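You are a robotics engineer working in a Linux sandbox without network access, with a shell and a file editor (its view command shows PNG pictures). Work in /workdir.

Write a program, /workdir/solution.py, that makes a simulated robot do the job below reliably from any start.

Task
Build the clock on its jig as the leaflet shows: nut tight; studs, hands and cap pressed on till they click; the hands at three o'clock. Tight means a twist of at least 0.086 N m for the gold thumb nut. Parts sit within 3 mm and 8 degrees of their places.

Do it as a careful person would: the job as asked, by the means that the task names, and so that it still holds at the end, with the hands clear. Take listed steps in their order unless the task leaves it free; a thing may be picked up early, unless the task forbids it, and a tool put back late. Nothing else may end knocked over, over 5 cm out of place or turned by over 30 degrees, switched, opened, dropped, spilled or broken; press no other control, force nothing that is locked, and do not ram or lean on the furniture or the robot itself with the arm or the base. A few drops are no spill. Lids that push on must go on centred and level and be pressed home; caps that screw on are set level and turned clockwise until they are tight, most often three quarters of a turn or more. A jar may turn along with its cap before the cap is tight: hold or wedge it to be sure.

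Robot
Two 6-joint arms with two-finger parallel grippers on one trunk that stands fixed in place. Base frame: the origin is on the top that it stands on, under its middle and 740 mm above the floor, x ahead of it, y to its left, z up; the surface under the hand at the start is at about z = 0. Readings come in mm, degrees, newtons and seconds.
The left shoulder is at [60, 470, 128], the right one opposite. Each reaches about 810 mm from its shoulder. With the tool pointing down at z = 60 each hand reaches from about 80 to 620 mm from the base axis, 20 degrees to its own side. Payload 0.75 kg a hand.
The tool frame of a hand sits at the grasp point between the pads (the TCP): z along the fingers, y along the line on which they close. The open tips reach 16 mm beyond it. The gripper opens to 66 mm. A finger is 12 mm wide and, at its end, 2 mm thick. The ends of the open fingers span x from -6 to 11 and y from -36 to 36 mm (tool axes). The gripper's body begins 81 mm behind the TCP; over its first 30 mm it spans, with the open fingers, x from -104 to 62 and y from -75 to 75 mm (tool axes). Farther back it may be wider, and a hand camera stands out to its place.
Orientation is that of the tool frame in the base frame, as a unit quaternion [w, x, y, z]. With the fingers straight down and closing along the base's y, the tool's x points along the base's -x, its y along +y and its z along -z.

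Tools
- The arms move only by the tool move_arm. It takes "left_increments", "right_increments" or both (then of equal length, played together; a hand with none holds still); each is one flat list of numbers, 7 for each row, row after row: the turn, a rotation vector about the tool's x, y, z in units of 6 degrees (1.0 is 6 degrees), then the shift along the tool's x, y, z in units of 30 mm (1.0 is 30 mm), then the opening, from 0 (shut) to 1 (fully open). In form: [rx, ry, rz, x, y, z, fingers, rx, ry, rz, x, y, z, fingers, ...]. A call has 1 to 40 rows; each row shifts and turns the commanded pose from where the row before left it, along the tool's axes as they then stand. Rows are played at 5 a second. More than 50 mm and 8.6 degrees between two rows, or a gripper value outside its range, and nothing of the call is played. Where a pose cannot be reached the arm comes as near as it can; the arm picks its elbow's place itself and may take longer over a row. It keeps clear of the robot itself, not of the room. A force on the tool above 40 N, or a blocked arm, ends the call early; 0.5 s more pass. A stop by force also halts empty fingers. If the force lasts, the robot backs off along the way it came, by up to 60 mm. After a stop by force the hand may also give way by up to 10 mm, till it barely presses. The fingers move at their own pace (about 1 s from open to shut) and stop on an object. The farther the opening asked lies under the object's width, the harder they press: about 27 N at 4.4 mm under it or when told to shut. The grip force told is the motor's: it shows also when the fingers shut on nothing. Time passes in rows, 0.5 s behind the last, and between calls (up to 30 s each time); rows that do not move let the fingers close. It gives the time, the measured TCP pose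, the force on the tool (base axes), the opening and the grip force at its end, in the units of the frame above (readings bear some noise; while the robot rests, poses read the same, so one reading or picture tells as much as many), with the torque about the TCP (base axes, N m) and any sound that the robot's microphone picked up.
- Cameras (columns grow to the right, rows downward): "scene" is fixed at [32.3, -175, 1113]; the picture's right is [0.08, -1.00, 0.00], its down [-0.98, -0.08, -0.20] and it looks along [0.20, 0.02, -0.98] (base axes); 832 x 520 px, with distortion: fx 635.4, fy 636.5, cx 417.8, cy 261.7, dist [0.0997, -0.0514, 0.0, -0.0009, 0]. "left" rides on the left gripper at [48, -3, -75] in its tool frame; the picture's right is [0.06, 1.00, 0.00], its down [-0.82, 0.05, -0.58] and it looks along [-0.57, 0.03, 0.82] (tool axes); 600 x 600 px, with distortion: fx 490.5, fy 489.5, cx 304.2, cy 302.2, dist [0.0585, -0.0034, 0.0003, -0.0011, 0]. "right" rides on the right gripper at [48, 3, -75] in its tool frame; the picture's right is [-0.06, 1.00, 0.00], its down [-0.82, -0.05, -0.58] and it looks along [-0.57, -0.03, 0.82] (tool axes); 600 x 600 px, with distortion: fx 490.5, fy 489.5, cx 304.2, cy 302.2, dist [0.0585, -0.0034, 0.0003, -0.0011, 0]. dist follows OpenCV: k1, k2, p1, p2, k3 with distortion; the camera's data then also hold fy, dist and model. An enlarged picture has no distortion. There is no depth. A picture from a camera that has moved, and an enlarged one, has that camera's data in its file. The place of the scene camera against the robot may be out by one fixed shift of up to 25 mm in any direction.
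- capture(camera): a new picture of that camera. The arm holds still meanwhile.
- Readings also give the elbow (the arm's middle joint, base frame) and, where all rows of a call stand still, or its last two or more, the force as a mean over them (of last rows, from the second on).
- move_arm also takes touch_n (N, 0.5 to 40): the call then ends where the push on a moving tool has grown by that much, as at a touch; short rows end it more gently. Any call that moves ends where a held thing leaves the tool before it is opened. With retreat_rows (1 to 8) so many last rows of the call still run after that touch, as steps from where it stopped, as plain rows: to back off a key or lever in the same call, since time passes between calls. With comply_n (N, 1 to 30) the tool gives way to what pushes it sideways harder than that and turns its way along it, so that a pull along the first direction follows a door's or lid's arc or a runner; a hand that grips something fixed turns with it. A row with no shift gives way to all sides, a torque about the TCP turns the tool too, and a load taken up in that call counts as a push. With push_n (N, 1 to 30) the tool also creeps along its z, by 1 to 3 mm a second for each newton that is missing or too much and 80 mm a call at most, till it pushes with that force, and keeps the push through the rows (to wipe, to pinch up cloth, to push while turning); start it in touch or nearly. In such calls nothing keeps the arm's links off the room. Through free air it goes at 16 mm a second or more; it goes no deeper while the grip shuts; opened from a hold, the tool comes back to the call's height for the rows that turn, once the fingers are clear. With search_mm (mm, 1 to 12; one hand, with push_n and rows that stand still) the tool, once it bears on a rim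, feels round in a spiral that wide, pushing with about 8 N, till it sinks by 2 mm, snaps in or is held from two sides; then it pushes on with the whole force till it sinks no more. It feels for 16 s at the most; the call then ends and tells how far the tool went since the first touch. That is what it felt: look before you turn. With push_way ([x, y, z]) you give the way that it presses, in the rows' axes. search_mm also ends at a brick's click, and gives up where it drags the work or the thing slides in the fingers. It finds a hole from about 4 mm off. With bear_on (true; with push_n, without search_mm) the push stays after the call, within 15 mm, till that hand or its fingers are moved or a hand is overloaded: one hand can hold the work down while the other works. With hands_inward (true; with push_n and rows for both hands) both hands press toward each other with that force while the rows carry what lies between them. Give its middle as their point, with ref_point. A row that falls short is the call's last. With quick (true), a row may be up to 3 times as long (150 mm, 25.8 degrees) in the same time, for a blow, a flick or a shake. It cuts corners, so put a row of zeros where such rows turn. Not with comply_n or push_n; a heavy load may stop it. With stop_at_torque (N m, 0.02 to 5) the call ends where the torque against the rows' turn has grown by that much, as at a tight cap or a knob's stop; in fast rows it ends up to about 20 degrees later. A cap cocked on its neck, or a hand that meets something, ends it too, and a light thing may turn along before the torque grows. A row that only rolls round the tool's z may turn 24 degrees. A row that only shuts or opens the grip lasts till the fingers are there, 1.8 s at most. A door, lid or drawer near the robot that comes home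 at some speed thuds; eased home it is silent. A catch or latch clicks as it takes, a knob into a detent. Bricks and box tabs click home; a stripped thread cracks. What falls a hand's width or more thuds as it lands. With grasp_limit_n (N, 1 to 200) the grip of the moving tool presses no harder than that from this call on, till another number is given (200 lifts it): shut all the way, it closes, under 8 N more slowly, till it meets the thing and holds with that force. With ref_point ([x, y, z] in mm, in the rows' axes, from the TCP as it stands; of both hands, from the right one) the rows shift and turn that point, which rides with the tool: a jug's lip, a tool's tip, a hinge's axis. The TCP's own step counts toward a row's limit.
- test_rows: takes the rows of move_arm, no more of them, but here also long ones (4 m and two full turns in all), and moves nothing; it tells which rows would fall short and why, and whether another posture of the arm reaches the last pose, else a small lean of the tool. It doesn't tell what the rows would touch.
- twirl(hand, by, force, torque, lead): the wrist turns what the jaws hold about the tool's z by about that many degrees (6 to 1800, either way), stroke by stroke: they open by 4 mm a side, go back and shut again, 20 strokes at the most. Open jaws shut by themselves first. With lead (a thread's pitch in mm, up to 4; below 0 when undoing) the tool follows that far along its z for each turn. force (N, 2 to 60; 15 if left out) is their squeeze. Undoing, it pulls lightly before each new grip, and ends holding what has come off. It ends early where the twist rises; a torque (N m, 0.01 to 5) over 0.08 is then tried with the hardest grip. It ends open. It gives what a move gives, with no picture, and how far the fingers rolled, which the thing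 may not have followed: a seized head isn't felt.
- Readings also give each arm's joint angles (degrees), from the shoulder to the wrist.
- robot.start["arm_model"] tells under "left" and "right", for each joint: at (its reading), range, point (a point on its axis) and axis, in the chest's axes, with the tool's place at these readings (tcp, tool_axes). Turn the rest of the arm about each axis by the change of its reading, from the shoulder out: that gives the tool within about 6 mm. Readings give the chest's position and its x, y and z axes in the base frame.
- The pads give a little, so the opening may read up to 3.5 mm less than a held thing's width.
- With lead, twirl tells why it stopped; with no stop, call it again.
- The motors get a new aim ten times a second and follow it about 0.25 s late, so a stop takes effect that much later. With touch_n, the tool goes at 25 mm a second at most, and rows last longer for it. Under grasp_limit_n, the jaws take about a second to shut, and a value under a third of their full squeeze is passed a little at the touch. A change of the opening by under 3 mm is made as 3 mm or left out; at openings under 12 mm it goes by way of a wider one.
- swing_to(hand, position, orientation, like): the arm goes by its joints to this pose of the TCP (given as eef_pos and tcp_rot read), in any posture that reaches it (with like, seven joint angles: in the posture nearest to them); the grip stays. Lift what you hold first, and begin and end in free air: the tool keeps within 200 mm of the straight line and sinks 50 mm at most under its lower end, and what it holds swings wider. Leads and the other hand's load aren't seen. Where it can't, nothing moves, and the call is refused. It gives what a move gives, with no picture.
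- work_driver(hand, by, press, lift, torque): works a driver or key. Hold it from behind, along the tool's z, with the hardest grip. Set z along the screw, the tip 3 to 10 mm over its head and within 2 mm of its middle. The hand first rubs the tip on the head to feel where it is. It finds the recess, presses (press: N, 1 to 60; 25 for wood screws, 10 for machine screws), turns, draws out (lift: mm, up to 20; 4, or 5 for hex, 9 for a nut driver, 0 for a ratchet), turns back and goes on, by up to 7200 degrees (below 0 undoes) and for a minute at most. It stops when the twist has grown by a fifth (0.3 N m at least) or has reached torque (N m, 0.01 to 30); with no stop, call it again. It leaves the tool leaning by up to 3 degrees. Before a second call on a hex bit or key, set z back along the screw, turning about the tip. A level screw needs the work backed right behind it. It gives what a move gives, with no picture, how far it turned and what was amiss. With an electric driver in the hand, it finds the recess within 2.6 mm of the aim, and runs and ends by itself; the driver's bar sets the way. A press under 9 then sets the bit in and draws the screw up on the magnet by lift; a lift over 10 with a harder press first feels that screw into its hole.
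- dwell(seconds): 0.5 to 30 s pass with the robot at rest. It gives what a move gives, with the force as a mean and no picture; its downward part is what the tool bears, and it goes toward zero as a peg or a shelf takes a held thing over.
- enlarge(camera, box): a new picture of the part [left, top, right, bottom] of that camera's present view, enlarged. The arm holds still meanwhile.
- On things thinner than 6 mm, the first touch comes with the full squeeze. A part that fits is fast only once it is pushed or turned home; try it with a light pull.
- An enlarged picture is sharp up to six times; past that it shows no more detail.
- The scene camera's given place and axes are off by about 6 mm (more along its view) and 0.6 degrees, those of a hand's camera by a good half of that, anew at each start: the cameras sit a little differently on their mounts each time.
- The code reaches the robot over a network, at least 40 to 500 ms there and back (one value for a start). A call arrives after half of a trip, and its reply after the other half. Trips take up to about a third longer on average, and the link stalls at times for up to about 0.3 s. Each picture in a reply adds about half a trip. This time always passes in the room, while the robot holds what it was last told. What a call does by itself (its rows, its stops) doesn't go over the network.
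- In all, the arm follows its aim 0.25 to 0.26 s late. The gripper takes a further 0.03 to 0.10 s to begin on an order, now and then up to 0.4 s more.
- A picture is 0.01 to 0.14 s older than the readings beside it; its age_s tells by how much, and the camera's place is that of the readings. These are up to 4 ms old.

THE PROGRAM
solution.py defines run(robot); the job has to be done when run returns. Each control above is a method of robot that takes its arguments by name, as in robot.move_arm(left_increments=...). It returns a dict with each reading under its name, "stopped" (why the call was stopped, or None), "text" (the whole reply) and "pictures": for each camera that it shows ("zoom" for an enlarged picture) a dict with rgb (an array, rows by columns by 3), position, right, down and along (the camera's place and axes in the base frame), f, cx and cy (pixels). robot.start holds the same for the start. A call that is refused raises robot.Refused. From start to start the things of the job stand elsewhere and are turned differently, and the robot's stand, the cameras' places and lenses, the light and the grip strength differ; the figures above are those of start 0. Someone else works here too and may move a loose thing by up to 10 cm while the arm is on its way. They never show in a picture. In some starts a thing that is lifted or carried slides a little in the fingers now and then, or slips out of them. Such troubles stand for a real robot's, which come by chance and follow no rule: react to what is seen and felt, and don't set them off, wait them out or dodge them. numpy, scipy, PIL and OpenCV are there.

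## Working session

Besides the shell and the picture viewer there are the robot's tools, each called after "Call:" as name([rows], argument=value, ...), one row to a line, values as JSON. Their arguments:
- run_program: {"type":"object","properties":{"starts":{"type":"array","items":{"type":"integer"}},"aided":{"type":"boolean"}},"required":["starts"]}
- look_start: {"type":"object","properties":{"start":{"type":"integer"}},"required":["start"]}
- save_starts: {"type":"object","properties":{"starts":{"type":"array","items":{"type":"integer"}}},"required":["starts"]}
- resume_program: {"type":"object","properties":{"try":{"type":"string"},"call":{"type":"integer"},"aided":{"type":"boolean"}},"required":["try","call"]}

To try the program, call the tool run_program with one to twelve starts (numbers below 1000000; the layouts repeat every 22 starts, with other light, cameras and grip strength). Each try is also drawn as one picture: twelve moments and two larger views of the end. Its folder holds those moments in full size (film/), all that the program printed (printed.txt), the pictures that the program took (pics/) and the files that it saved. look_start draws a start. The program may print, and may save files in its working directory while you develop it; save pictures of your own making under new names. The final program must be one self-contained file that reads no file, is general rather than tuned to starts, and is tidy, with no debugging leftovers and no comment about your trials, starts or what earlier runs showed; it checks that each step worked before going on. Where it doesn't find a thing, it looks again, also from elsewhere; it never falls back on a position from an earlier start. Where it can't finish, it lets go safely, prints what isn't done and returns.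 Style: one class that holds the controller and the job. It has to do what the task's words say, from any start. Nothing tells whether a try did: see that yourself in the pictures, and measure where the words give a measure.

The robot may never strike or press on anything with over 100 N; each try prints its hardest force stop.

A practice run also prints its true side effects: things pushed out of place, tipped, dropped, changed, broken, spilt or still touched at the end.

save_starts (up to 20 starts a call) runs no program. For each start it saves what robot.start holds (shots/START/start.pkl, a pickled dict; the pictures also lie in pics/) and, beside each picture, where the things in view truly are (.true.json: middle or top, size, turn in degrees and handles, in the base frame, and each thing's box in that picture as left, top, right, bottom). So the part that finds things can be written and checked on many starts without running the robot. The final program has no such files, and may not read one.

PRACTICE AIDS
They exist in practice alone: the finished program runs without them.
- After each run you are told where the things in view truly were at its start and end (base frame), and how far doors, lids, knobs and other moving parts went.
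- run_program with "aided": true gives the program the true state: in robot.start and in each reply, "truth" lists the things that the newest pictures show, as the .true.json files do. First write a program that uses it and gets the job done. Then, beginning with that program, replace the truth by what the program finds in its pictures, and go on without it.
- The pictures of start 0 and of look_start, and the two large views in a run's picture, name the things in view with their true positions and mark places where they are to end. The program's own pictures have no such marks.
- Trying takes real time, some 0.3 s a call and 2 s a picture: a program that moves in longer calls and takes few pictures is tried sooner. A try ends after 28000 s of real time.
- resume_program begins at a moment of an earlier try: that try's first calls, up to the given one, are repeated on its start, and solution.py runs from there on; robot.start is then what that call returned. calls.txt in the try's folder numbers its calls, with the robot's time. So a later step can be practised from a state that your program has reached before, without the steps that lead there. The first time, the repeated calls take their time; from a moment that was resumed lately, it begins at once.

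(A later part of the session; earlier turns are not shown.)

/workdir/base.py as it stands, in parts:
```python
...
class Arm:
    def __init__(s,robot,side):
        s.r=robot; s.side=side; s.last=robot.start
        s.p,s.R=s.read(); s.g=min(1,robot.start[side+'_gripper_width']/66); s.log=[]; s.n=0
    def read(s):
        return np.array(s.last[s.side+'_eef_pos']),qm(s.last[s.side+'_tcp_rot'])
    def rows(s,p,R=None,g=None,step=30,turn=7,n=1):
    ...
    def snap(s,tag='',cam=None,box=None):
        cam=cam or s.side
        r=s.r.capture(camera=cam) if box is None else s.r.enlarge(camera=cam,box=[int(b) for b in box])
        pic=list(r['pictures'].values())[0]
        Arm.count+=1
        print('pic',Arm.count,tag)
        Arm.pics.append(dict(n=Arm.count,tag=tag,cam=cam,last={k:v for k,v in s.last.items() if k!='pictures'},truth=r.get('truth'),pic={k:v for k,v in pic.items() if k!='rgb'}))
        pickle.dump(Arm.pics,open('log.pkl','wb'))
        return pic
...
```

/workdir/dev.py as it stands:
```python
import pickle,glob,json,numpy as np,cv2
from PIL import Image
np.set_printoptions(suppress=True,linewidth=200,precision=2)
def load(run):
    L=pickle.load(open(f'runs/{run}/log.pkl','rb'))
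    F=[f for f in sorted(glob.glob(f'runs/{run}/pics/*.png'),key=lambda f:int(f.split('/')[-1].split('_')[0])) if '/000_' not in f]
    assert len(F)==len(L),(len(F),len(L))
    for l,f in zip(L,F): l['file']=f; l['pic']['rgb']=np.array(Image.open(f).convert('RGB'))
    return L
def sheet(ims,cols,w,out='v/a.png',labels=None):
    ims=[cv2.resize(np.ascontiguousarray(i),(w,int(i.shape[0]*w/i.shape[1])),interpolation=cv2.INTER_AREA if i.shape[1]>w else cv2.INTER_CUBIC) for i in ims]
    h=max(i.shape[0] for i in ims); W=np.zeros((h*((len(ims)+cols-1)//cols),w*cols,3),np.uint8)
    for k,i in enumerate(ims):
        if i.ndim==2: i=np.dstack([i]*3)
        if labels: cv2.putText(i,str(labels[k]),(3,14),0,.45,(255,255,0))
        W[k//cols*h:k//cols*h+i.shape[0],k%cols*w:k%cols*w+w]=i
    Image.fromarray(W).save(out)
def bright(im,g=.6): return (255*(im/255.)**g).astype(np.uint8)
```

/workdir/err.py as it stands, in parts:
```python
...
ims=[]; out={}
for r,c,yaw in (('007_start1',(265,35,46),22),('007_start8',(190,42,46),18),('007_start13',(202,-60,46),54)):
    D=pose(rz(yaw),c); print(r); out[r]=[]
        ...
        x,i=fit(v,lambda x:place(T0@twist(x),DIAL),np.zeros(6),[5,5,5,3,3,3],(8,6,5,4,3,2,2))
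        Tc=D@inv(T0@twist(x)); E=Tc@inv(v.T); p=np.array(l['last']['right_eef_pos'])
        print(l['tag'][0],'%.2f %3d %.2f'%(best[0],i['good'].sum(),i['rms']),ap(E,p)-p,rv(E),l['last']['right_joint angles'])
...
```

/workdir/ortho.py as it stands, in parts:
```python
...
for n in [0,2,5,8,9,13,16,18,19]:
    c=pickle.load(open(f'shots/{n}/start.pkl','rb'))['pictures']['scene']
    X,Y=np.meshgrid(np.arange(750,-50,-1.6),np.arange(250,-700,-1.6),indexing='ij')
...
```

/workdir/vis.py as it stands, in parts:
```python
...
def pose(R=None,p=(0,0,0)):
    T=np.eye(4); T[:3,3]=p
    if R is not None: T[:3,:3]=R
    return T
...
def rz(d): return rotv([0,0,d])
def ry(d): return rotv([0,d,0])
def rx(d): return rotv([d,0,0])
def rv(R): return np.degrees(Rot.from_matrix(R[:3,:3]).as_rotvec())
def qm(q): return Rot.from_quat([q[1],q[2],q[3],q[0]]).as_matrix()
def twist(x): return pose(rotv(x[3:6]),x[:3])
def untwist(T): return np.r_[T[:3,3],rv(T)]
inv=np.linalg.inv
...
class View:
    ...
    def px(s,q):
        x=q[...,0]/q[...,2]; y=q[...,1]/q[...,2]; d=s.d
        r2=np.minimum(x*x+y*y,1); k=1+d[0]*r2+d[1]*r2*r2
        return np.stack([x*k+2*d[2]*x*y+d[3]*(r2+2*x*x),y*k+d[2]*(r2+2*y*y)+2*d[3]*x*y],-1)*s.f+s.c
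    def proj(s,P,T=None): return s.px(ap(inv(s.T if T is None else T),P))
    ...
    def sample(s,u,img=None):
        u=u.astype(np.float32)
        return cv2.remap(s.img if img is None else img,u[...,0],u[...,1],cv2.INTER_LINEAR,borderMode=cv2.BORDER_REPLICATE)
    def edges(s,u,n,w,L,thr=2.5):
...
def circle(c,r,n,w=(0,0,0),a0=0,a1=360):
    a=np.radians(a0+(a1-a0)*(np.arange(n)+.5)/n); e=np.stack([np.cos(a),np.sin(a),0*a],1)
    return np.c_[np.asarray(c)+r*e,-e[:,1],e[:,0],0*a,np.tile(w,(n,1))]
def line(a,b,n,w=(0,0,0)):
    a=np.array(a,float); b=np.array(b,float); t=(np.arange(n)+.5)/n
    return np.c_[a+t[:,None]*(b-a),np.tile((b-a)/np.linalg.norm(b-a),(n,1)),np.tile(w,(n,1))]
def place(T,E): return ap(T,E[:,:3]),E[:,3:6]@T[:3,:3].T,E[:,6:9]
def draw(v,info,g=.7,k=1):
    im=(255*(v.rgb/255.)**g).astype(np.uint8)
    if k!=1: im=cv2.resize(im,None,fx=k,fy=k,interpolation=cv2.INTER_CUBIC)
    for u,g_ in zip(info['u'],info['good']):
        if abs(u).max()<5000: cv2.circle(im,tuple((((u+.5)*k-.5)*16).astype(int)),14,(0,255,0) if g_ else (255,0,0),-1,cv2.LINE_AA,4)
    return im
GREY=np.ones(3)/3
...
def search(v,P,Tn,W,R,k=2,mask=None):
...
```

```bash
cd /workdir; cat > kin.py <<'E'
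from vis import *
FL=pose(np.array([[0,0,1.],[0,1,0],[-1,0,0]]),(199.7,0,0))
def chain(q,side=-1):
    q=np.array(q,float)*[-side,1,1,-side,1,-side]
    Ts=[pose(rz(q[0]),(60,470*side,128))]
    for T in (pose(ry(q[1])),pose(ry(q[2]-90),(59.55,0,300)),pose(rx(q[3]),(300,0,0)),pose(ry(q[4])),pose(rx(q[5])),FL): Ts.append(Ts[-1]@T)
    return Ts
def fk(q,side=-1): return chain(q,side)[-1]
def jac(q,side=-1):
    Ts=chain(q,side); ax=np.array([T[:3,k]*(1 if k==1 else -side) for T,k in zip(Ts,(2,1,1,0,1,0))])
    return np.vstack([np.radians(np.cross(ax,[Ts[-1][:3,3]-T[:3,3] for T in Ts[:6]])).T,ax.T])
def diff(A,B): return np.r_[A[:3,3]-B[:3,3],rv(A[:3,:3]@B[:3,:3].T)]
def q6(l,side='right'): return np.delete(l[side+'_joint angles'],2)
E
cat > err2.py <<'E'
from dev import *; from kin import *
from scipy.optimize import least_squares
out=pickle.load(open('err.pkl','rb'))
for n in (0,1,2,8):
    s=pickle.load(open(f'shots/{n}/start.pkl','rb'))
    for sd,k in (('right',-1),('left',1)):
        T=pose(qm(s[sd+'_tcp_rot']),s[sd+'_eef_pos']); C=inv(T)@View(s['pictures'][sd]).T
        print(n,sd,diff(fk(q6(s,sd),k),T),untwist(C),[s['pictures'][sd][a] for a in ('f','cx','cy')])
for r,bad in (('007_start1',[2]),('007_start8',[2]),('007_start13',[3,7])):
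    D=[d for i,d in enumerate(out[r]) if i not in bad]
    def res(x,sig):
        o=[]
        for l,Tr,Tc in D:
            q=q6(l); J=jac(q); Ts=chain(q); T=Ts[-1]
            tau=J.T@np.r_[l['right_contact_force'],np.array(l['right_moment'])*1000*np.pi/180]/100
            g=J[2]/8
            dq=x[:6]+x[6:12]*g+x[12:18]*tau
            Tt=twist(x[24:30])@fk(q+dq)@twist(x[18:24])
            d=diff(Tc@inv(Tr)@T,Tt); o.append(d/[.15,.15,.15,.04,.04,.04])
        return np.r_[np.ravel(o),x/sig]
    for name,sg in (('off',[2,1e-3,1e-3,4,3,1,.5]),('grav',[2,1,1e-3,4,3,1,.5]),('tau',[2,1,1,4,3,1,.5]),('base',[2,1,1,4,3,10,2])):
        sig=np.repeat(sg,[6,6,6,3,3,3,3])
        s=least_squares(res,np.zeros(30),args=(sig,),x_scale=sig); e=s.fun[:-30].reshape(-1,6)*[.15,.15,.15,.04,.04,.04]
        print(r,name,e[:9].std(0),e[9:].std(0))
        if name in('tau',): print(s.x.reshape(5,6))
E
python3 err2.py
```

```text
0 right [-0.27  0.21 -0.26  0.07  0.1   0.1 ] [ 48.89   1.8  -74.23 -26.83 -28.48  90.25] [490.5, 304.2, 302.2]
0 left [ 0.07 -0.05  0.14 -0.02 -0.02  0.02] [ 48.29  -3.75 -74.54 -28.04 -26.48  83.69] [490.5, 304.2, 302.2]
1 right [-0.13 -0.22  0.14  0.06  0.07 -0.  ] [ 48.75   3.95 -74.54 -27.01 -28.55  90.23] [490.5, 304.2, 302.2]
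1 left [ 0.32  0.18  0.06 -0.03 -0.02 -0.  ] [ 48.3   -2.49 -74.75 -28.16 -26.59  83.6 ] [490.5, 304.2, 302.2]
2 right [0.09 0.07 0.11 0.02 0.05 0.09] [ 47.1    4.05 -74.57 -26.92 -28.46  90.17] [490.5, 304.2, 302.2]
2 left [-0.13  0.18 -0.28 -0.03  0.08  0.03] [ 47.69  -2.09 -74.56 -28.08 -26.49  83.56] [490.5, 304.2, 302.2]
8 right [-0.33 -0.49 -0.25  0.04  0.12 -0.05] [ 47.83   3.79 -74.36 -26.83 -28.28  90.38] [490.5, 304.2, 302.2]
8 left [ 0.11 -0.04  0.14 -0.02 -0.02 -0.1 ] [ 47.91  -2.36 -74.65 -28.03 -26.35  83.78] [490.5, 304.2, 302.2]
007_start1 off [0.2  0.15 0.11 0.03 0.03 0.03] [0.12 0.11 0.1  0.02 0.01 0.01]
007_start1 grav [0.19 0.14 0.08 0.01 0.03 0.03] [0.12 0.11 0.1  0.02 0.01 0.01]
007_start1 tau [0.18 0.13 0.08 0.01 0.03 0.03] [0.11 0.11 0.09 0.02 0.01 0.01]
[[ 0.48  0.01 -0.47  0.51 -1.11  0.95]
 [-0.   -0.02 -0.21 -0.35  0.82  0.  ]
 [ 0.05 -0.01  0.01 -0.46 -0.   -0.08]
 [ 3.75  0.02 -5.16  0.26  0.26  2.14]
 [-0.36 -0.29 -0.12  0.04  0.13 -0.78]]
007_start1 base [0.18 0.13 0.08 0.01 0.03 0.03] [0.11 0.11 0.09 0.02 0.01 0.01]
007_start8 off [0.19 0.2  0.51 0.14 0.1  0.15] [0.3  0.24 0.49 0.03 0.01 0.03]
007_start8 grav [0.16 0.2  0.52 0.14 0.09 0.15] [0.3  0.24 0.49 0.03 0.01 0.03]
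007_start8 tau [0.19 0.18 0.45 0.14 0.08 0.15] [0.29 0.21 0.37 0.04 0.03 0.03]
[[ 0.56  0.55  0.13  0.77 -1.83  0.78]
 [-0.    0.2   0.23  0.33  0.66  0.  ]
 [-0.21  0.04  0.1   1.36 -0.14 -1.57]
 [-2.33  0.92  0.25  0.19 -0.27  1.76]
 [-0.21 -1.59  1.24  0.19 -0.43 -0.75]]
007_start8 base [0.19 0.19 0.45 0.14 0.08 0.14] [0.29 0.21 0.37 0.04 0.02 0.03]
007_start13 off [0.1  0.1  0.13 0.02 0.02 0.02] [0.08 0.09 0.11 0.01 0.01 0.01]
007_start13 grav [0.1  0.1  0.12 0.01 0.02 0.02] [0.08 0.09 0.11 0.01 0.01 0.01]
007_start13 tau [0.09 0.1  0.09 0.01 0.02 0.02] [0.08 0.09 0.11 0.01 0.01 0.01]
[[-0.17  0.36 -0.54  0.29  0.21  0.01]
 [-0.    0.07 -0.41  0.13  0.47 -0.  ]
 [-0.08 -0.   -0.02 -0.02  0.04 -0.16]
 [ 6.93  4.83 -2.38 -0.16  0.07  0.01]
 [-0.26  1.36 -0.11 -0.09 -0.2  -0.2 ]]
007_start13 base [0.1  0.1  0.08 0.02 0.02 0.02] [0.08 0.09 0.11 0.01 0.01 0.01]
```

```bash
cd /workdir; cat > err3.py <<'E'
from dev import *; from kin import *
from scipy.optimize import least_squares
out=pickle.load(open('err.pkl','rb'))
for r,bad in (('007_start1',[2]),('007_start13',[3,7]),('007_start8',[2])):
    D=out[r]; Q=np.array([q6(d[0]) for d in D])
    def res(x,sig,show=False):
        o=[]; b=abs(x[12:18]); s=-b*np.array([1,1,-1,0,1,-1])
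        for i,(l,Tr,Tc) in enumerate(D):
            q=Q[i]; J=jac(q); T=fk(q)
            if i: s=np.clip(s-(q-Q[i-1]),-b,b)
            if i in bad: continue
            dq=x[:6]+x[6:12]*J[2]/8+s
            Tt=twist(x[24:30])@fk(q+dq)@twist(x[18:24])
            d=diff(Tc@inv(Tr)@T,Tt); o.append(d/[.15,.15,.15,.04,.04,.04])
            if show: print(i,np.linalg.solve(J,d)+s,(q-Q[i-1]).round(1))
        return np.r_[np.ravel(o),x/sig]
    sig=np.repeat([2,1,.5,4,3,1,.5],[6,6,6,3,3,3,3]); x0=np.zeros(30); x0[12:18]=.1
    s=least_squares(res,x0,args=(sig,),x_scale=sig); e=s.fun[:-30].reshape(-1,6)*[.15,.15,.15,.04,.04,.04]
    print(r,e[:9].std(0),e[9:].std(0)); print(s.x.reshape(5,6))
res(s.x,sig,True)
E
python3 err3.py
```

```text
007_start1 [0.18 0.14 0.08 0.01 0.03 0.03] [0.11 0.11 0.1  0.02 0.01 0.01]
[[ 0.45 -0.04 -0.35  0.53 -1.05  0.97]
 [-0.   -0.1  -0.02 -0.55  0.54  0.  ]
 [ 0.    0.    0.    0.    0.    0.02]
 [ 3.77  0.12 -5.13  0.27  0.27  2.19]
 [-0.31 -0.27  0.    0.13  0.08 -0.69]]
007_start13 [0.1  0.1  0.1  0.02 0.02 0.02] [0.08 0.09 0.11 0.01 0.01 0.01]
[[-0.17  0.33 -0.53  0.28  0.2   0.01]
 [-0.    0.05 -0.4   0.08  0.45  0.  ]
 [ 0.    0.01  0.    0.   -0.    0.  ]
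 [ 6.93  4.85 -2.4  -0.16  0.07  0.01]
 [-0.27  1.41 -0.12 -0.09 -0.2  -0.2 ]]
007_start8 [0.27 0.17 0.44 0.15 0.09 0.12] [0.22 0.2  0.38 0.03 0.01 0.05]
[[ 0.56  0.71 -0.1   0.78 -1.88  0.76]
 [-0.    0.16  0.07  0.3   0.9  -0.  ]
 [ 0.03  0.01  0.05  0.04  0.04  0.05]
 [-2.22  1.01 -0.52  0.22 -0.25  1.72]
 [-0.21 -1.92  1.44  0.24 -0.45 -0.81]]
0 [-0.04 -0.18  0.38  0.19 -0.23  0.13] [ -1.9  10.2 -29.2   2.   33.7 -11.4]
1 [-0.03  0.15 -0.49  0.06  0.62 -0.02] [  0.7 -14.2  32.4  -1.6 -31.8   0.1]
3 [-0.05 -0.16  0.31  0.07 -0.35 -0.1 ] [ 10.1  14.6 -21.4 -10.1  18.3  52.5]
4 [ 0.04 -0.05  0.17 -0.21 -0.12 -0.23] [ -5.7  14.3 -28.9  13.8  21.7  18.7]
5 [ 0.    0.03 -0.07  0.04  0.09 -0.03] [ -2.1  12.3 -18.8   0.2   7.   37.8]
6 [-0.01 -0.01  0.01  0.03 -0.1   0.05] [ -4.9  -7.   15.6   8.3  -2.2 -64. ]
7 [ 0.05  0.13 -0.18 -0.11  0.19  0.27] [ -5.7 -18.8  32.5  -2.7 -28.1 -87.7]
8 [-0.05 -0.05  0.18  0.2  -0.28 -0.07] [ -0.8   8.  -20.2  -5.1  19.5 -29. ]
9 [-0.03  0.   -0.02  0.05  0.01 -0.27] [ 7.7 -0.2  6.5 -0.3 -5.4 77.7]
10 [ 0.    0.01  0.11 -0.   -0.07  0.01] [ 0.   0.  -0.8 -0.1  0.3  0.1]
11 [-0.01 -0.01  0.05  0.01 -0.    0.01] [ 0.   0.6 -1.4  0.   0.5  0. ]
12 [ 0.   -0.02 -0.1   0.03  0.05  0.02] [ 0.   0.   1.2  0.  -0.4  0. ]
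13 [-0.01 -0.01 -0.01  0.03  0.02 -0.02] [ 0.  -0.3  1.   0.  -0.5  0. ]
14 [-0.02  0.01 -0.14  0.01  0.13 -0.03] [ 0.  -0.9  1.4  0.  -0.5  0.1]
15 [-0.01 -0.03  0.12  0.05 -0.05 -0.02] [ 0.1  0.  -0.9  0.   0.3  0. ]
16 [-0.08 -0.    0.06  0.04 -0.06 -0.04] [ 0.6  0.  -0.6  0.   0.3  0.6]
17 [-0.03  0.01  0.03  0.02 -0.04 -0.05] [ 0.5  0.1 -0.3  0.   0.1  0.5]
18 [ 0.11  0.02 -0.01  0.03  0.01  0.02] [-0.5  0.   0.   0.   0.  -0.4]
19 [ 0.04  0.02  0.01  0.03 -0.02  0.01] [-0.5  0.  -0.1  0.   0.  -0.5]
20 [ 0.    0.06 -0.1   0.02  0.02 -0.02] [-0.4  0.1  0.3  0.   0.  -0.4]
21 [-0.05  0.    0.02  0.02 -0.01  0.  ] [ 0.5 -0.1  0.1  0.  -0.1  0.3]
22 [-0.    0.01  0.01  0.   -0.04 -0.01] [ 0.   0.  -0.4  0.   0.9  0.1]
23 [-0.02  0.02  0.16  0.02 -0.17 -0.05] [ 0.   0.  -0.5  0.   0.7  0. ]
24 [-0.01 -0.03  0.03  0.02  0.02 -0.02] [ 0.   0.  -0.2  0.  -0.6  0. ]
25 [-0.01  0.04 -0.31  0.02  0.21 -0.01] [ 0.   0.   0.4  0.  -0.6  0. ]
26 [-0.02 -0.    0.02  0.03 -0.01  0.01] [ 0.   0.   0.5  0.  -0.7  0. ]
27 [-0.02 -0.01  0.04  0.03 -0.1  -0.01] [0.  0.  0.  0.  0.5 0. ]
```

```bash
cd /workdir; cat > fing.py <<'E'
from dev import *; from kin import *
from scipy.optimize import least_squares
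def fingers(w,p):
    E=[]
    x1,x2,z1,z2,y0,th,ax,ay,dx,dy=p
    for s in (1,-1):
        y=w/2+y0; F=np.array([1,s,1])
        a=np.array([x1,y+th,z1]); b=np.array([x1,y,z1]); c=np.array([x2,y,z2])
        A=np.array([ax,ay,-1]); Dd=np.array([dx,dy,-1])
        for u,v,n in ((a+28*A,a+1*A,24),(b+.1*(c-b),c+.1*(b-c),10),(c+Dd,c+40*Dd,24)): E.append(line(u*F,v*F,n,-s*GREY))
    return np.vstack(E)
p0=np.array([6,-6,16,16,0,1.5,.2,.45,-.38,.08])
V=[]
for r in ('007_start1','007_start8','007_start13'):
    vs=[]
    for l in load(r)[41:45]:
        v=View(l['pic']); v.w=l['last']['right_gripper_width']; v.C=inv(pose(qm(l['last']['right_tcp_rot']),l['last']['right_eef_pos']))@v.T; vs.append(v)
    print([v.w for v in vs]); V.append(vs)
for n in range(22):
    s=pickle.load(open(f'shots/{n}/start.pkl','rb'))
    for sd in ('right','left'):
        v=View(s['pictures'][sd]); v.w=s[sd+'_gripper_width']; v.C=inv(pose(qm(s[sd+'_tcp_rot']),s[sd+'_eef_pos']))@v.T; V.append([v])
p=p0.copy(); X=np.zeros((len(V),6))
for L in (40,30,20,12,8,5,3,2,2):
    obs=[]
    for k,vs in enumerate(V):
        for v in vs:
            P,Tn,W=place(inv(twist(X[k])@vs[0].C),fingers(v.w,p)); u=v.px(P); t=v.px(P+.05*Tn)-u; t/=np.linalg.norm(t,axis=1)[:,None]; n=t[:,::-1]*[-1,1]
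            off,ok,st=v.edges(u,n,W,L); obs.append((k,v,u+n*off[:,None],n,ok))
    def res(z):
        p=z[:10]; X=z[10:].reshape(-1,6); Fs={}
        o=[((v.px(ap(inv(twist(X[k])@V[k][0].C),(Fs[v.w] if v.w in Fs else Fs.setdefault(v.w,fingers(v.w,p)))[:,:3]))-u)*n).sum(1)*ok for k,v,u,n,ok in obs]
        return np.r_[np.concatenate(o),(X/[6,6,6,1,1,1]).ravel(),(p-p0)/[3,3,3,3,1,1,.1,.1,.1,.1]]
    s=least_squares(res,np.r_[p,X.ravel()],loss='cauchy',f_scale=L/3,max_nfev=6); p=s.x[:10]; X=s.x[10:].reshape(-1,6)
    print(L,p.round(3).tolist(),np.median(abs(s.fun[:12*116])))
print(X[:3],X[3:].mean(0),X[3:].std(0)); print(X[[5,19,29]])
ims=[]
for k,v,u,n,ok in obs[:4]+obs[8:12]:
    ims.append(draw(v,dict(u=v.px(place(inv(twist(X[k])@V[k][0].C),fingers(v.w,p))[0]),good=ok))[120:420,100:500])
sheet(ims,4,450)
E
time python3 fing.py
```

```text
[65.9, 46.1, 30.1, 13.0]
[66.0, 46.0, 30.0, 13.0]
[66.0, 46.1, 29.9, 12.9]
40 [6.624, -6.039, 16.395, 16.18, -1.163, 1.702, 0.337, 0.676, -0.237, -0.023] 0.0
30 [7.666, -2.883, 17.879, 16.516, -3.006, 1.835, 0.416, 0.633, -0.402, 0.048] 0.0
20 [8.512, -0.612, 15.821, 13.992, -3.692, 1.561, 0.432, 0.338, -0.471, 0.053] 0.0
12 [9.108, 0.412, 14.691, 12.55, -3.991, 0.88, 0.438, 0.305, -0.554, 0.067] 0.0
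8 [9.425, 0.561, 14.257, 13.001, -3.938, 0.816, 0.434, 0.36, -0.568, 0.067] 0.0
5 [9.554, 0.531, 13.908, 13.542, -3.819, 1.362, 0.43, 0.41, -0.544, 0.055] 0.0
3 [9.621, 0.517, 13.875, 13.726, -3.749, 1.286, 0.427, 0.384, -0.54, 0.053] 0.0
2 [9.61, 0.547, 13.891, 13.741, -3.709, 1.247, 0.427, 0.426, -0.537, 0.05] 0.0
2 [9.61, 0.547, 13.893, 13.726, -3.721, 1.237, 0.426, 0.418, -0.537, 0.05] 0.0
[[-0.8   1.91  1.59  1.96  0.12 -0.64]
 [-1.31 -0.14 -0.57 -1.55 -0.93 -3.32]
 [ 2.65 -2.82  1.44  4.12  2.35  0.49]] [-0.26 -0.5   0.06  0.27  0.01  0.66] [2.28 1.96 3.11 2.22 2.53 1.63]
[[-0.99 -2.53  2.82  0.76 -3.05 -1.5 ]
 [-2.18 -1.69  1.98  5.49  7.16 -0.65]
 [ 0.18  0.67 -5.69  0.33 -1.41  0.8 ]]
real	1m38.037s
user	1m45.971s
sys	0m1.199s
```

View /workdir/v/a.png

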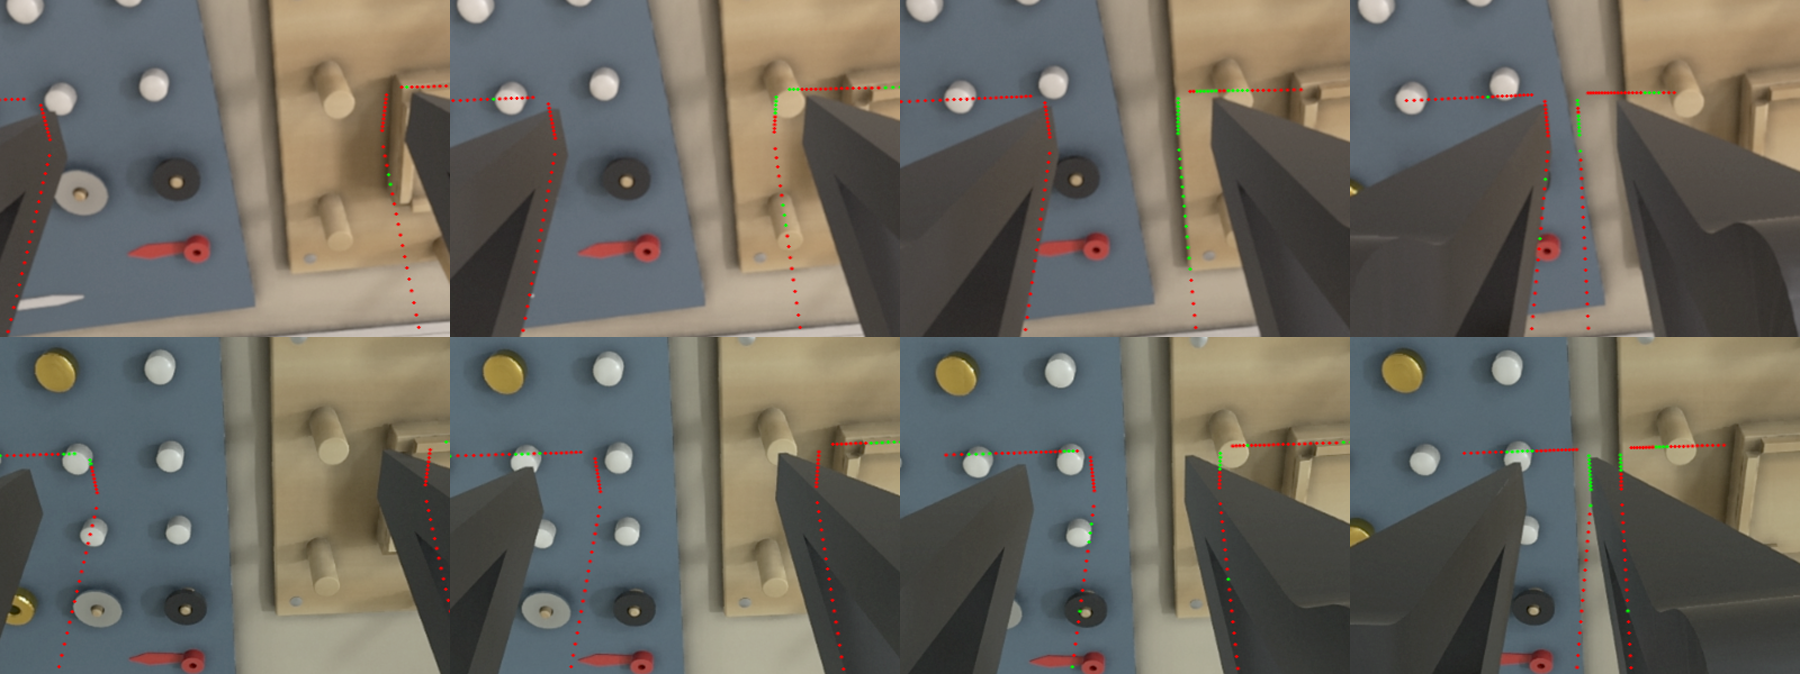

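```bash
cd /workdir; python3 - <<'E'
s=open('fing.py').read()
s=s.replace("-s*GREY","s*GREY").replace("for n in range(22):","for n in range(0,22,2):").replace("print(X[[5,19,29]])","")
s=s.replace("for L in (40,30,20,12,8,5,3,2,2):","""for k,vs in enumerate(V):
    v=vs[0]; d,sc=search(v,*place(inv(v.C),fingers(v.w,p)),40,4); X[k,:3]=-v.C[:3,:2]@d/v.f[0]*95
for L in (25,16,10,5,3,2):""")
open('fing.py','w').write(s)
E
time python3 fing.py
```

```text
[65.9, 46.1, 30.1, 13.0]
[66.0, 46.0, 30.0, 13.0]
[66.0, 46.1, 29.9, 12.9]
25 [5.607, -4.118, 16.788, 16.19, -0.206, 1.652, 0.194, 0.454, -0.279, 0.035] 1.7946572971855388
16 [5.603, -4.127, 16.788, 16.193, -0.225, 1.651, 0.189, 0.46, -0.374, 0.105] 1.3556476468502228
10 [5.401, -4.572, 16.79, 16.967, -0.125, 1.907, 0.2, 0.443, -0.358, 0.101] 0.24349342246933342
5 [5.375, -4.596, 16.838, 16.957, -0.103, 1.928, 0.199, 0.445, -0.362, 0.102] 0.16374611519967797
3 [6.37, -3.578, 17.163, 17.272, -0.101, 1.947, 0.198, 0.444, -0.363, 0.102] 0.15317420371563423
2 [6.355, -3.575, 17.182, 17.294, -0.097, 1.973, 0.198, 0.443, -0.364, 0.102] 0.14912877422446913
[[ 1.3  -1.65 -3.01  0.51  0.5  -0.05]
 [-3.92 -0.48  1.52  0.4  -0.38 -0.01]
 [ 4.84  5.53 -1.71 -0.13  0.15 -0.05]] [-0.71 -0.44 -0.69  0.    0.   -0.03] [2.46 1.76 2.96 0.5  0.3  0.35]
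real	0m26.912s
user	0m30.679s
sys	0m0.396s
```

View /workdir/v/a.png

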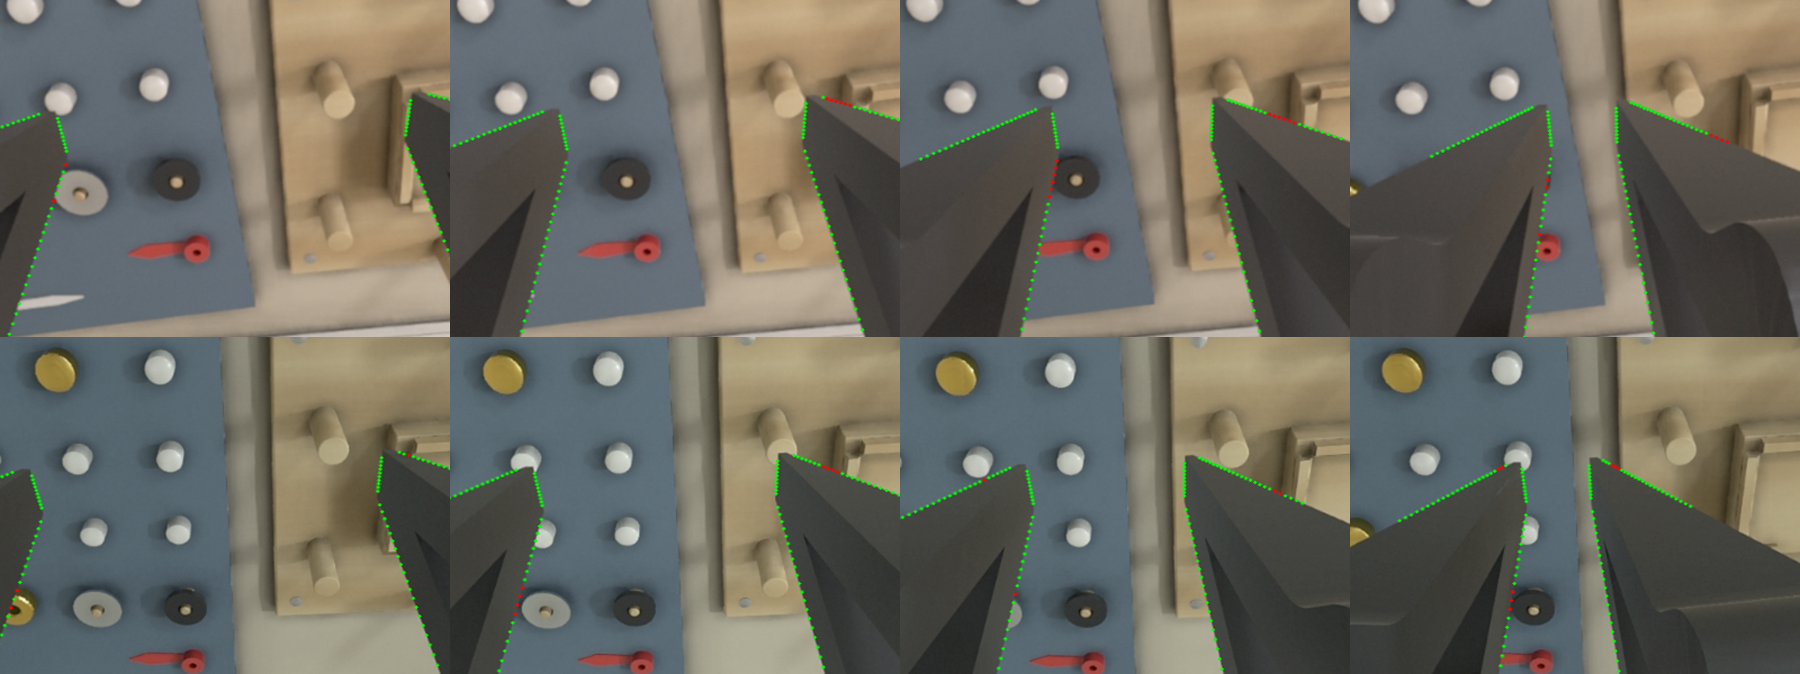

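```bash
cd /workdir; cat > jigm.py <<'E'
from dev import *; from kin import *
from scipy.optimize import least_squares
x=np.array([[0.45,-0.04,-0.35,0.53,-1.05,0.97],[0,-0.1,-0.02,-0.55,0.54,0],[3.77,0.12,-5.13,0.27,0.27,2.19],[-0.31,-0.27,0,0.13,0.08,-0.69]])
def cal(l):
    v=View(l['pic']); q=q6(l['last']); v.T=twist(x[3])@fk(q+x[0]+x[1]*jac(q)[2]/8)@twist(x[2])@inv(fk(q))@v.T; return v
def ortho(v,c,z,h=110,s=.4):
    X,Y=np.meshgrid(np.arange(h,-h-.01,-s),np.arange(h,-h-.01,-s),indexing='ij')
    return v.sample(v.proj(np.stack([X+c[0],Y+c[1],0*X+z],-1)),v.rgb)
def tri(obs):
    A=0;b=0
    for v,u in obs:
        d=v.T[:3,:3]@v.ray(u)[0]; d/=np.linalg.norm(d); M=np.eye(3)-np.outer(d,d); A=A+M; b=b+M@v.T[:3,3]
    return np.linalg.solve(A,b)
if __name__=='__main__':
    V=[cal(l) for l in load('005_start1')]
    k=4/3
    P={'screw':[(5,(317,112)),(6,(337,172)),(7,(343,244))],'post6':[(5,(197,226)),(6,(213,183)),(7,(260,204))][:2],'pin':[(5,(350,397)),(7,(86,378)),(15,(158,201))],'corner':[(5,(325,79)),(6,(347,152))]}
    for n,o in P.items(): print(n,tri([(V[i],np.array(u)*k) for i,u in o]))
    sheet([cv2.resize(np.clip((V[i].rgb[y:y+300,x_:x_+300].astype(float)-40)*1.6,0,255).astype(np.uint8),None,fx=2,fy=2,interpolation=cv2.INTER_CUBIC) for i,x_,y in ((5,220,230),(6,160,270),(7,90,210),(8,100,200),(10,180,50),(14,0,60))],3,600)
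E
python3 jigm.py
```

```text
screw [ 265.62 -102.24    9.4 ]
post6 [ 266.97 -184.62   44.99]
pin [ 431.01 -185.73   54.46]
corner [253.66 -91.99   8.05]
```

View /workdir/v/a.png

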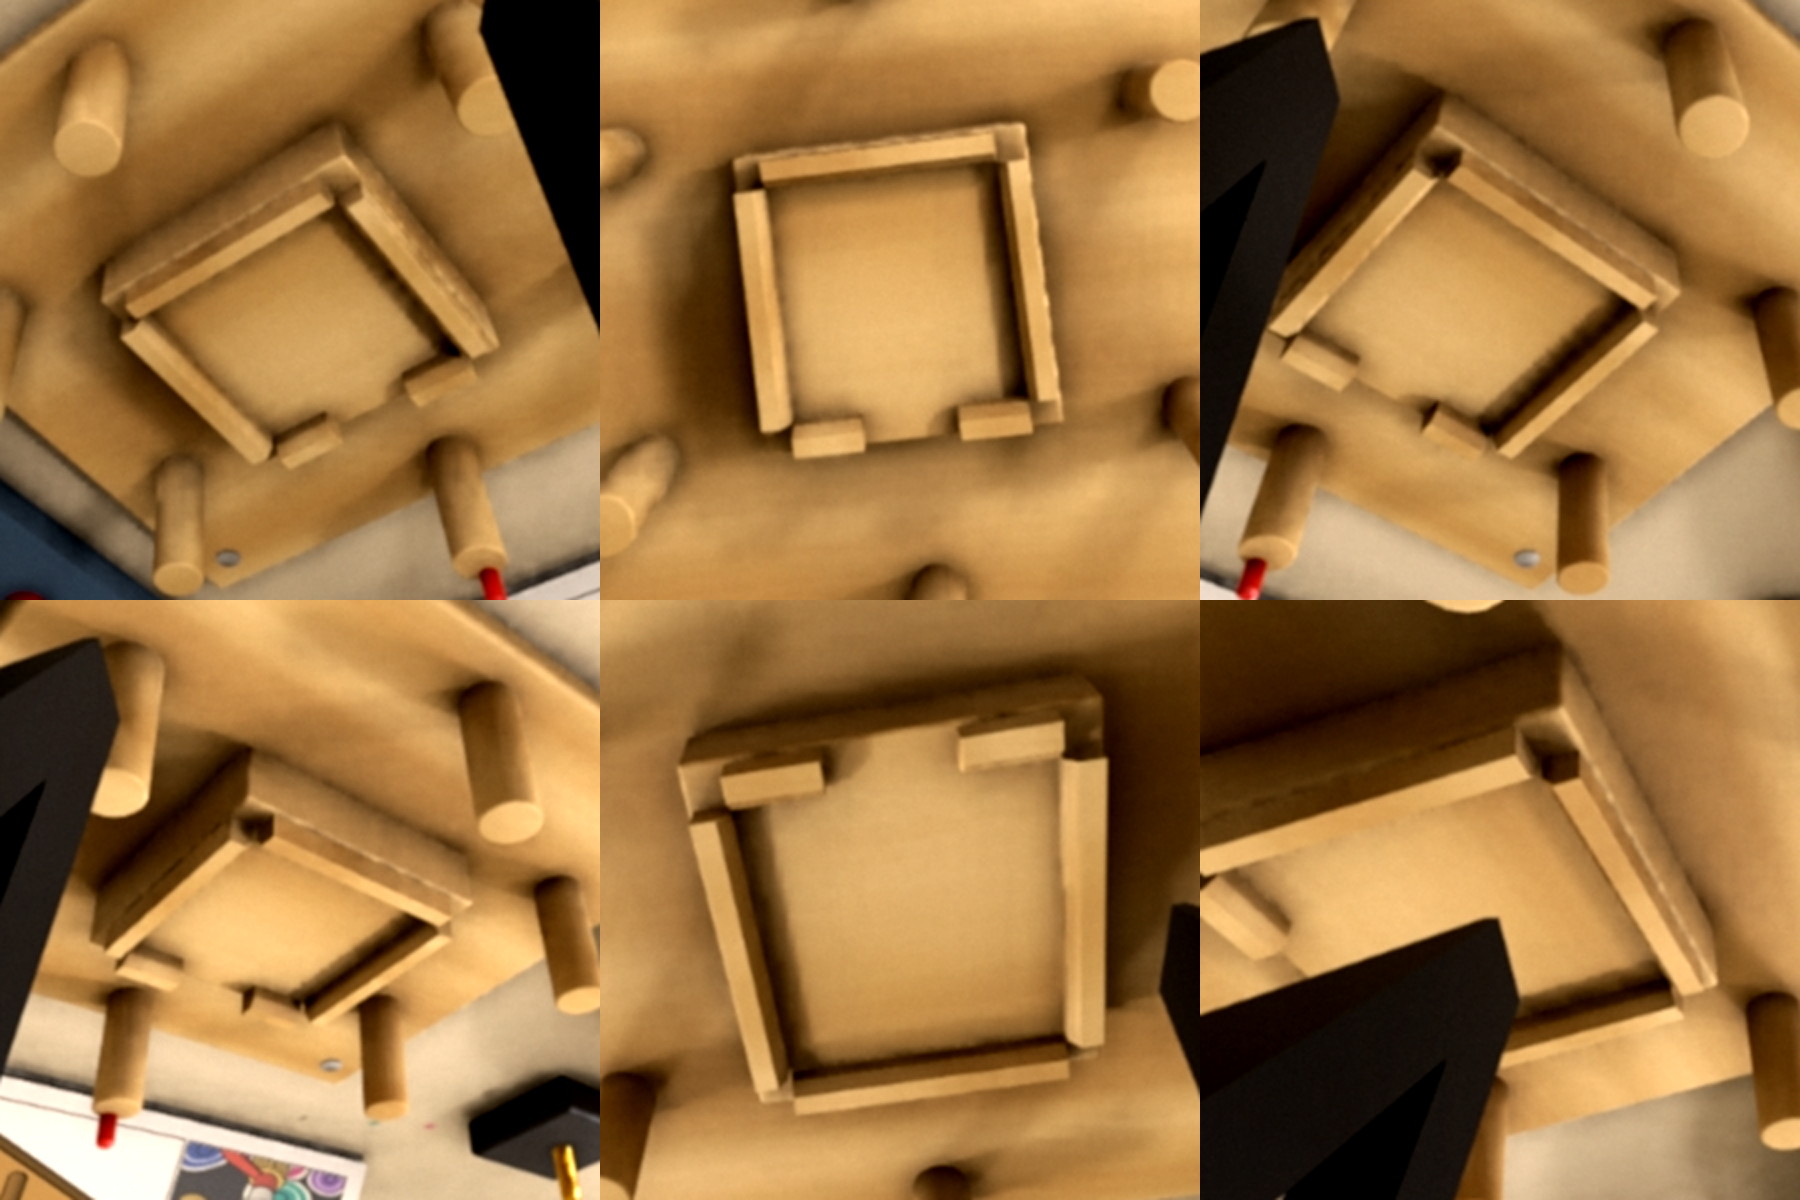

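```bash
cd /workdir; cat >> vis.py <<'E'
def drum(c,r,z0,z1,eye,w,n=20,parts='tsb'):
    d=np.asarray(eye[:2])-c[:2]; az=np.degrees(np.arctan2(d[1],d[0])); h=np.degrees(np.arccos(min(r/np.hypot(*d),.999)))
    lo=np.array([c[0],c[1],z0]); hi=np.array([c[0],c[1],z1]); a,b=(rz(az+s*h)@[r,0,0] for s in (1,-1)); E=[]
    if 't' in parts: E.append(circle(hi,r,n//2,w,az+h,az+360-h))
    if 'n' in parts: E.append(circle(hi,r,n//2,(0,0,0),az-h,az+h))
    if 'b' in parts: E.append(circle(lo,r,n//2,w,az-h,az+h))
    if 's' in parts:
        m=max(2,n//6) if 'b' in parts else n//2
        E+=[line(lo+a,hi+a,m,w),line(hi+b,lo+b,m,w)]
    return np.vstack(E)
def box(hx,hy,z0,z1,eye,w,n=16,trim=3):
    E=[]
    for k in range(4):
        R=rz(90*k); a,b=(hx,hy) if k%2==0 else (hy,hx)
        z=z0 if (R.T@eye)[0]>a else z1
        E.append(line(R@[a,trim-b,z],R@[a,b-trim,z],n,w))
    return np.vstack(E)
E
cat > shape.py <<'E'
from jigm import *
def bundle(V,T0,model,p0,psig,Ls=(8,5,3,2,2),vs=(1.5,.4)):
    p=np.r_[np.zeros(3),p0]; X=np.zeros((len(V),6)); m=len(p)
    def pts(p,x,v):
        T=inv(v.T@twist(x))@T0@pose(rz(p[2]),(p[0],p[1],0)); return place(T,model(p[3:],inv(T)[:3,3]))
    for L in Ls:
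        obs=[]
        for k,v in enumerate(V):
            P,Tn,W=pts(p,X[k],v); u=v.px(P); t=v.px(P+.05*Tn)-u; t/=np.linalg.norm(t,axis=1)[:,None]; n=t[:,::-1]*[-1,1]
            off,ok,st=v.edges(u,n,W,L,1.5); obs.append((k,v,u+n*off[:,None],n,ok))
        def res(z):
            X=z[m:].reshape(-1,6)
            return np.r_[np.concatenate([((v.px(pts(z[:m],X[k],v)[0])-u)*n).sum(1)*ok for k,v,u,n,ok in obs]),3*(X/np.repeat(vs,3)).ravel(),(z[3:m]-p0)/psig]
        s=least_squares(res,np.r_[p,X.ravel()],loss='cauchy',f_scale=L/4,max_nfev=5); p=s.x[:m]; X=s.x[m:].reshape(-1,6)
    r=s.fun[:len(V)*len(u)].reshape(len(V),-1)
    print(p.round(2).tolist(),X.std(0))
    return [draw(v,dict(u=v.px(pts(p,X[k],v)[0]),good=ok&(abs(r[k])<1)),.9) for k,v,u,n,ok in obs]
WOOD=np.array([-.5,0,.8]); RED=np.array([-.4,.8,0]); GOLD=np.array([-.5,0,.7])
def jig(p,eye):
    h,zb,sc,sr,sz,R,r,zp,Rp,rp,zpin,wall,zw=p
    E=[box(h,h,0,zb,eye,WOOD,24)]+[circle(rz(90*k)@[sc,sc,sz],sr,10,-WOOD) for k in range(4)]
    for k in range(6):
        c=rz(60*k)@[R if k else Rp,0,zp]
        if k: E+=[circle(c,r,12),drum(c,r,zb+4,zp,eye,(0,0,0),10,'s')]
    E.append(drum(np.array([Rp,0]),rp,zp,zpin,eye,RED,12))
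    E+=[line(rz(90*k)@[wall,-24,zw],rz(90*k)@[wall,24,zw],8) for k in (1,2,3)]
    return np.vstack(E)
def mov(p,eye):
    h,zt,r1,z1,r2,z2,r3,z3,r4,z4,hw,hl,hc,hr=p; c=np.zeros(2)
    return np.vstack([box(h,h,.5,zt,eye,GREY,14,4),drum(c,r1,16.,z1,eye,GOLD,30,'sb'),drum(c,r2,z1+1,z2,eye,(0,0,0),10,'s'),drum(c,r3,z2+1,z3,eye,GOLD,10,'s'),drum(c,r4,z3+1,z4,eye,(0,0,0),8,'ts'),
      drum(c,r2,z1,z2,eye,(0,0,0),10,'b'),drum(c,r3,z2,z3,eye,(0,0,0),10,'b'),drum(c,r4,z3,z3,eye,(0,0,0),10,'b'),
      line((30,-hw,1),(hl-8,-hw,1),6),line((hl-8,hw,1),(30,hw,1),6),line((hl,-4,1),(hl,4,1),4),circle((hc,0,1),hr,10)])
if __name__=='__main__':
    V=[cal(l) for l in load('005_start1')]
    ims=bundle([V[i] for i in (5,6,7,8,9,10,11,13)],pose(None,(347.5,-186,0)),jig,np.array([94,8,83,3.5,9,81,7,44,84.5,2.5,54,31.7,33]),2)
    L6=load('006_start1'); V=[cal(l) for l in (L6[5],L6[3])]+[V[i] for i in (8,13,14,15)]
    ims2=bundle(V,pose(rz(89),(426,18,0)),mov,np.array([28,16,4,38,2.8,46,1.8,55,1,61,10,54,44,4]),1.5)
    sheet(ims[:4]+[ims2[0][170:400,190:420],ims2[1][400:600,220:420],ims2[3][400:600,40:240],ims2[5][330:530,330:530]],4,450)
E
time python3 shape.py
```

```text
[0.39, 1.27, -0.33, 95.49, 6.54, 82.53, 3.9, 8.01, 80.41, 6.87, 44.57, 85.56, 2.2, 53.06, 30.52, 31.68] [0.15 0.52 0.53 0.13 0.08 0.07]
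[-0.32, -0.76, -0.51, 27.17, 14.33, 3.89, 38.22, 2.04, 47.29, 1.49, 53.99, -0.94, 60.12, 10.32, 54.15, 44.71, 3.95] [0.08 0.07 0.34 0.07 0.05 0.07]
real	0m39.152s
user	0m41.613s
sys	0m0.228s
```

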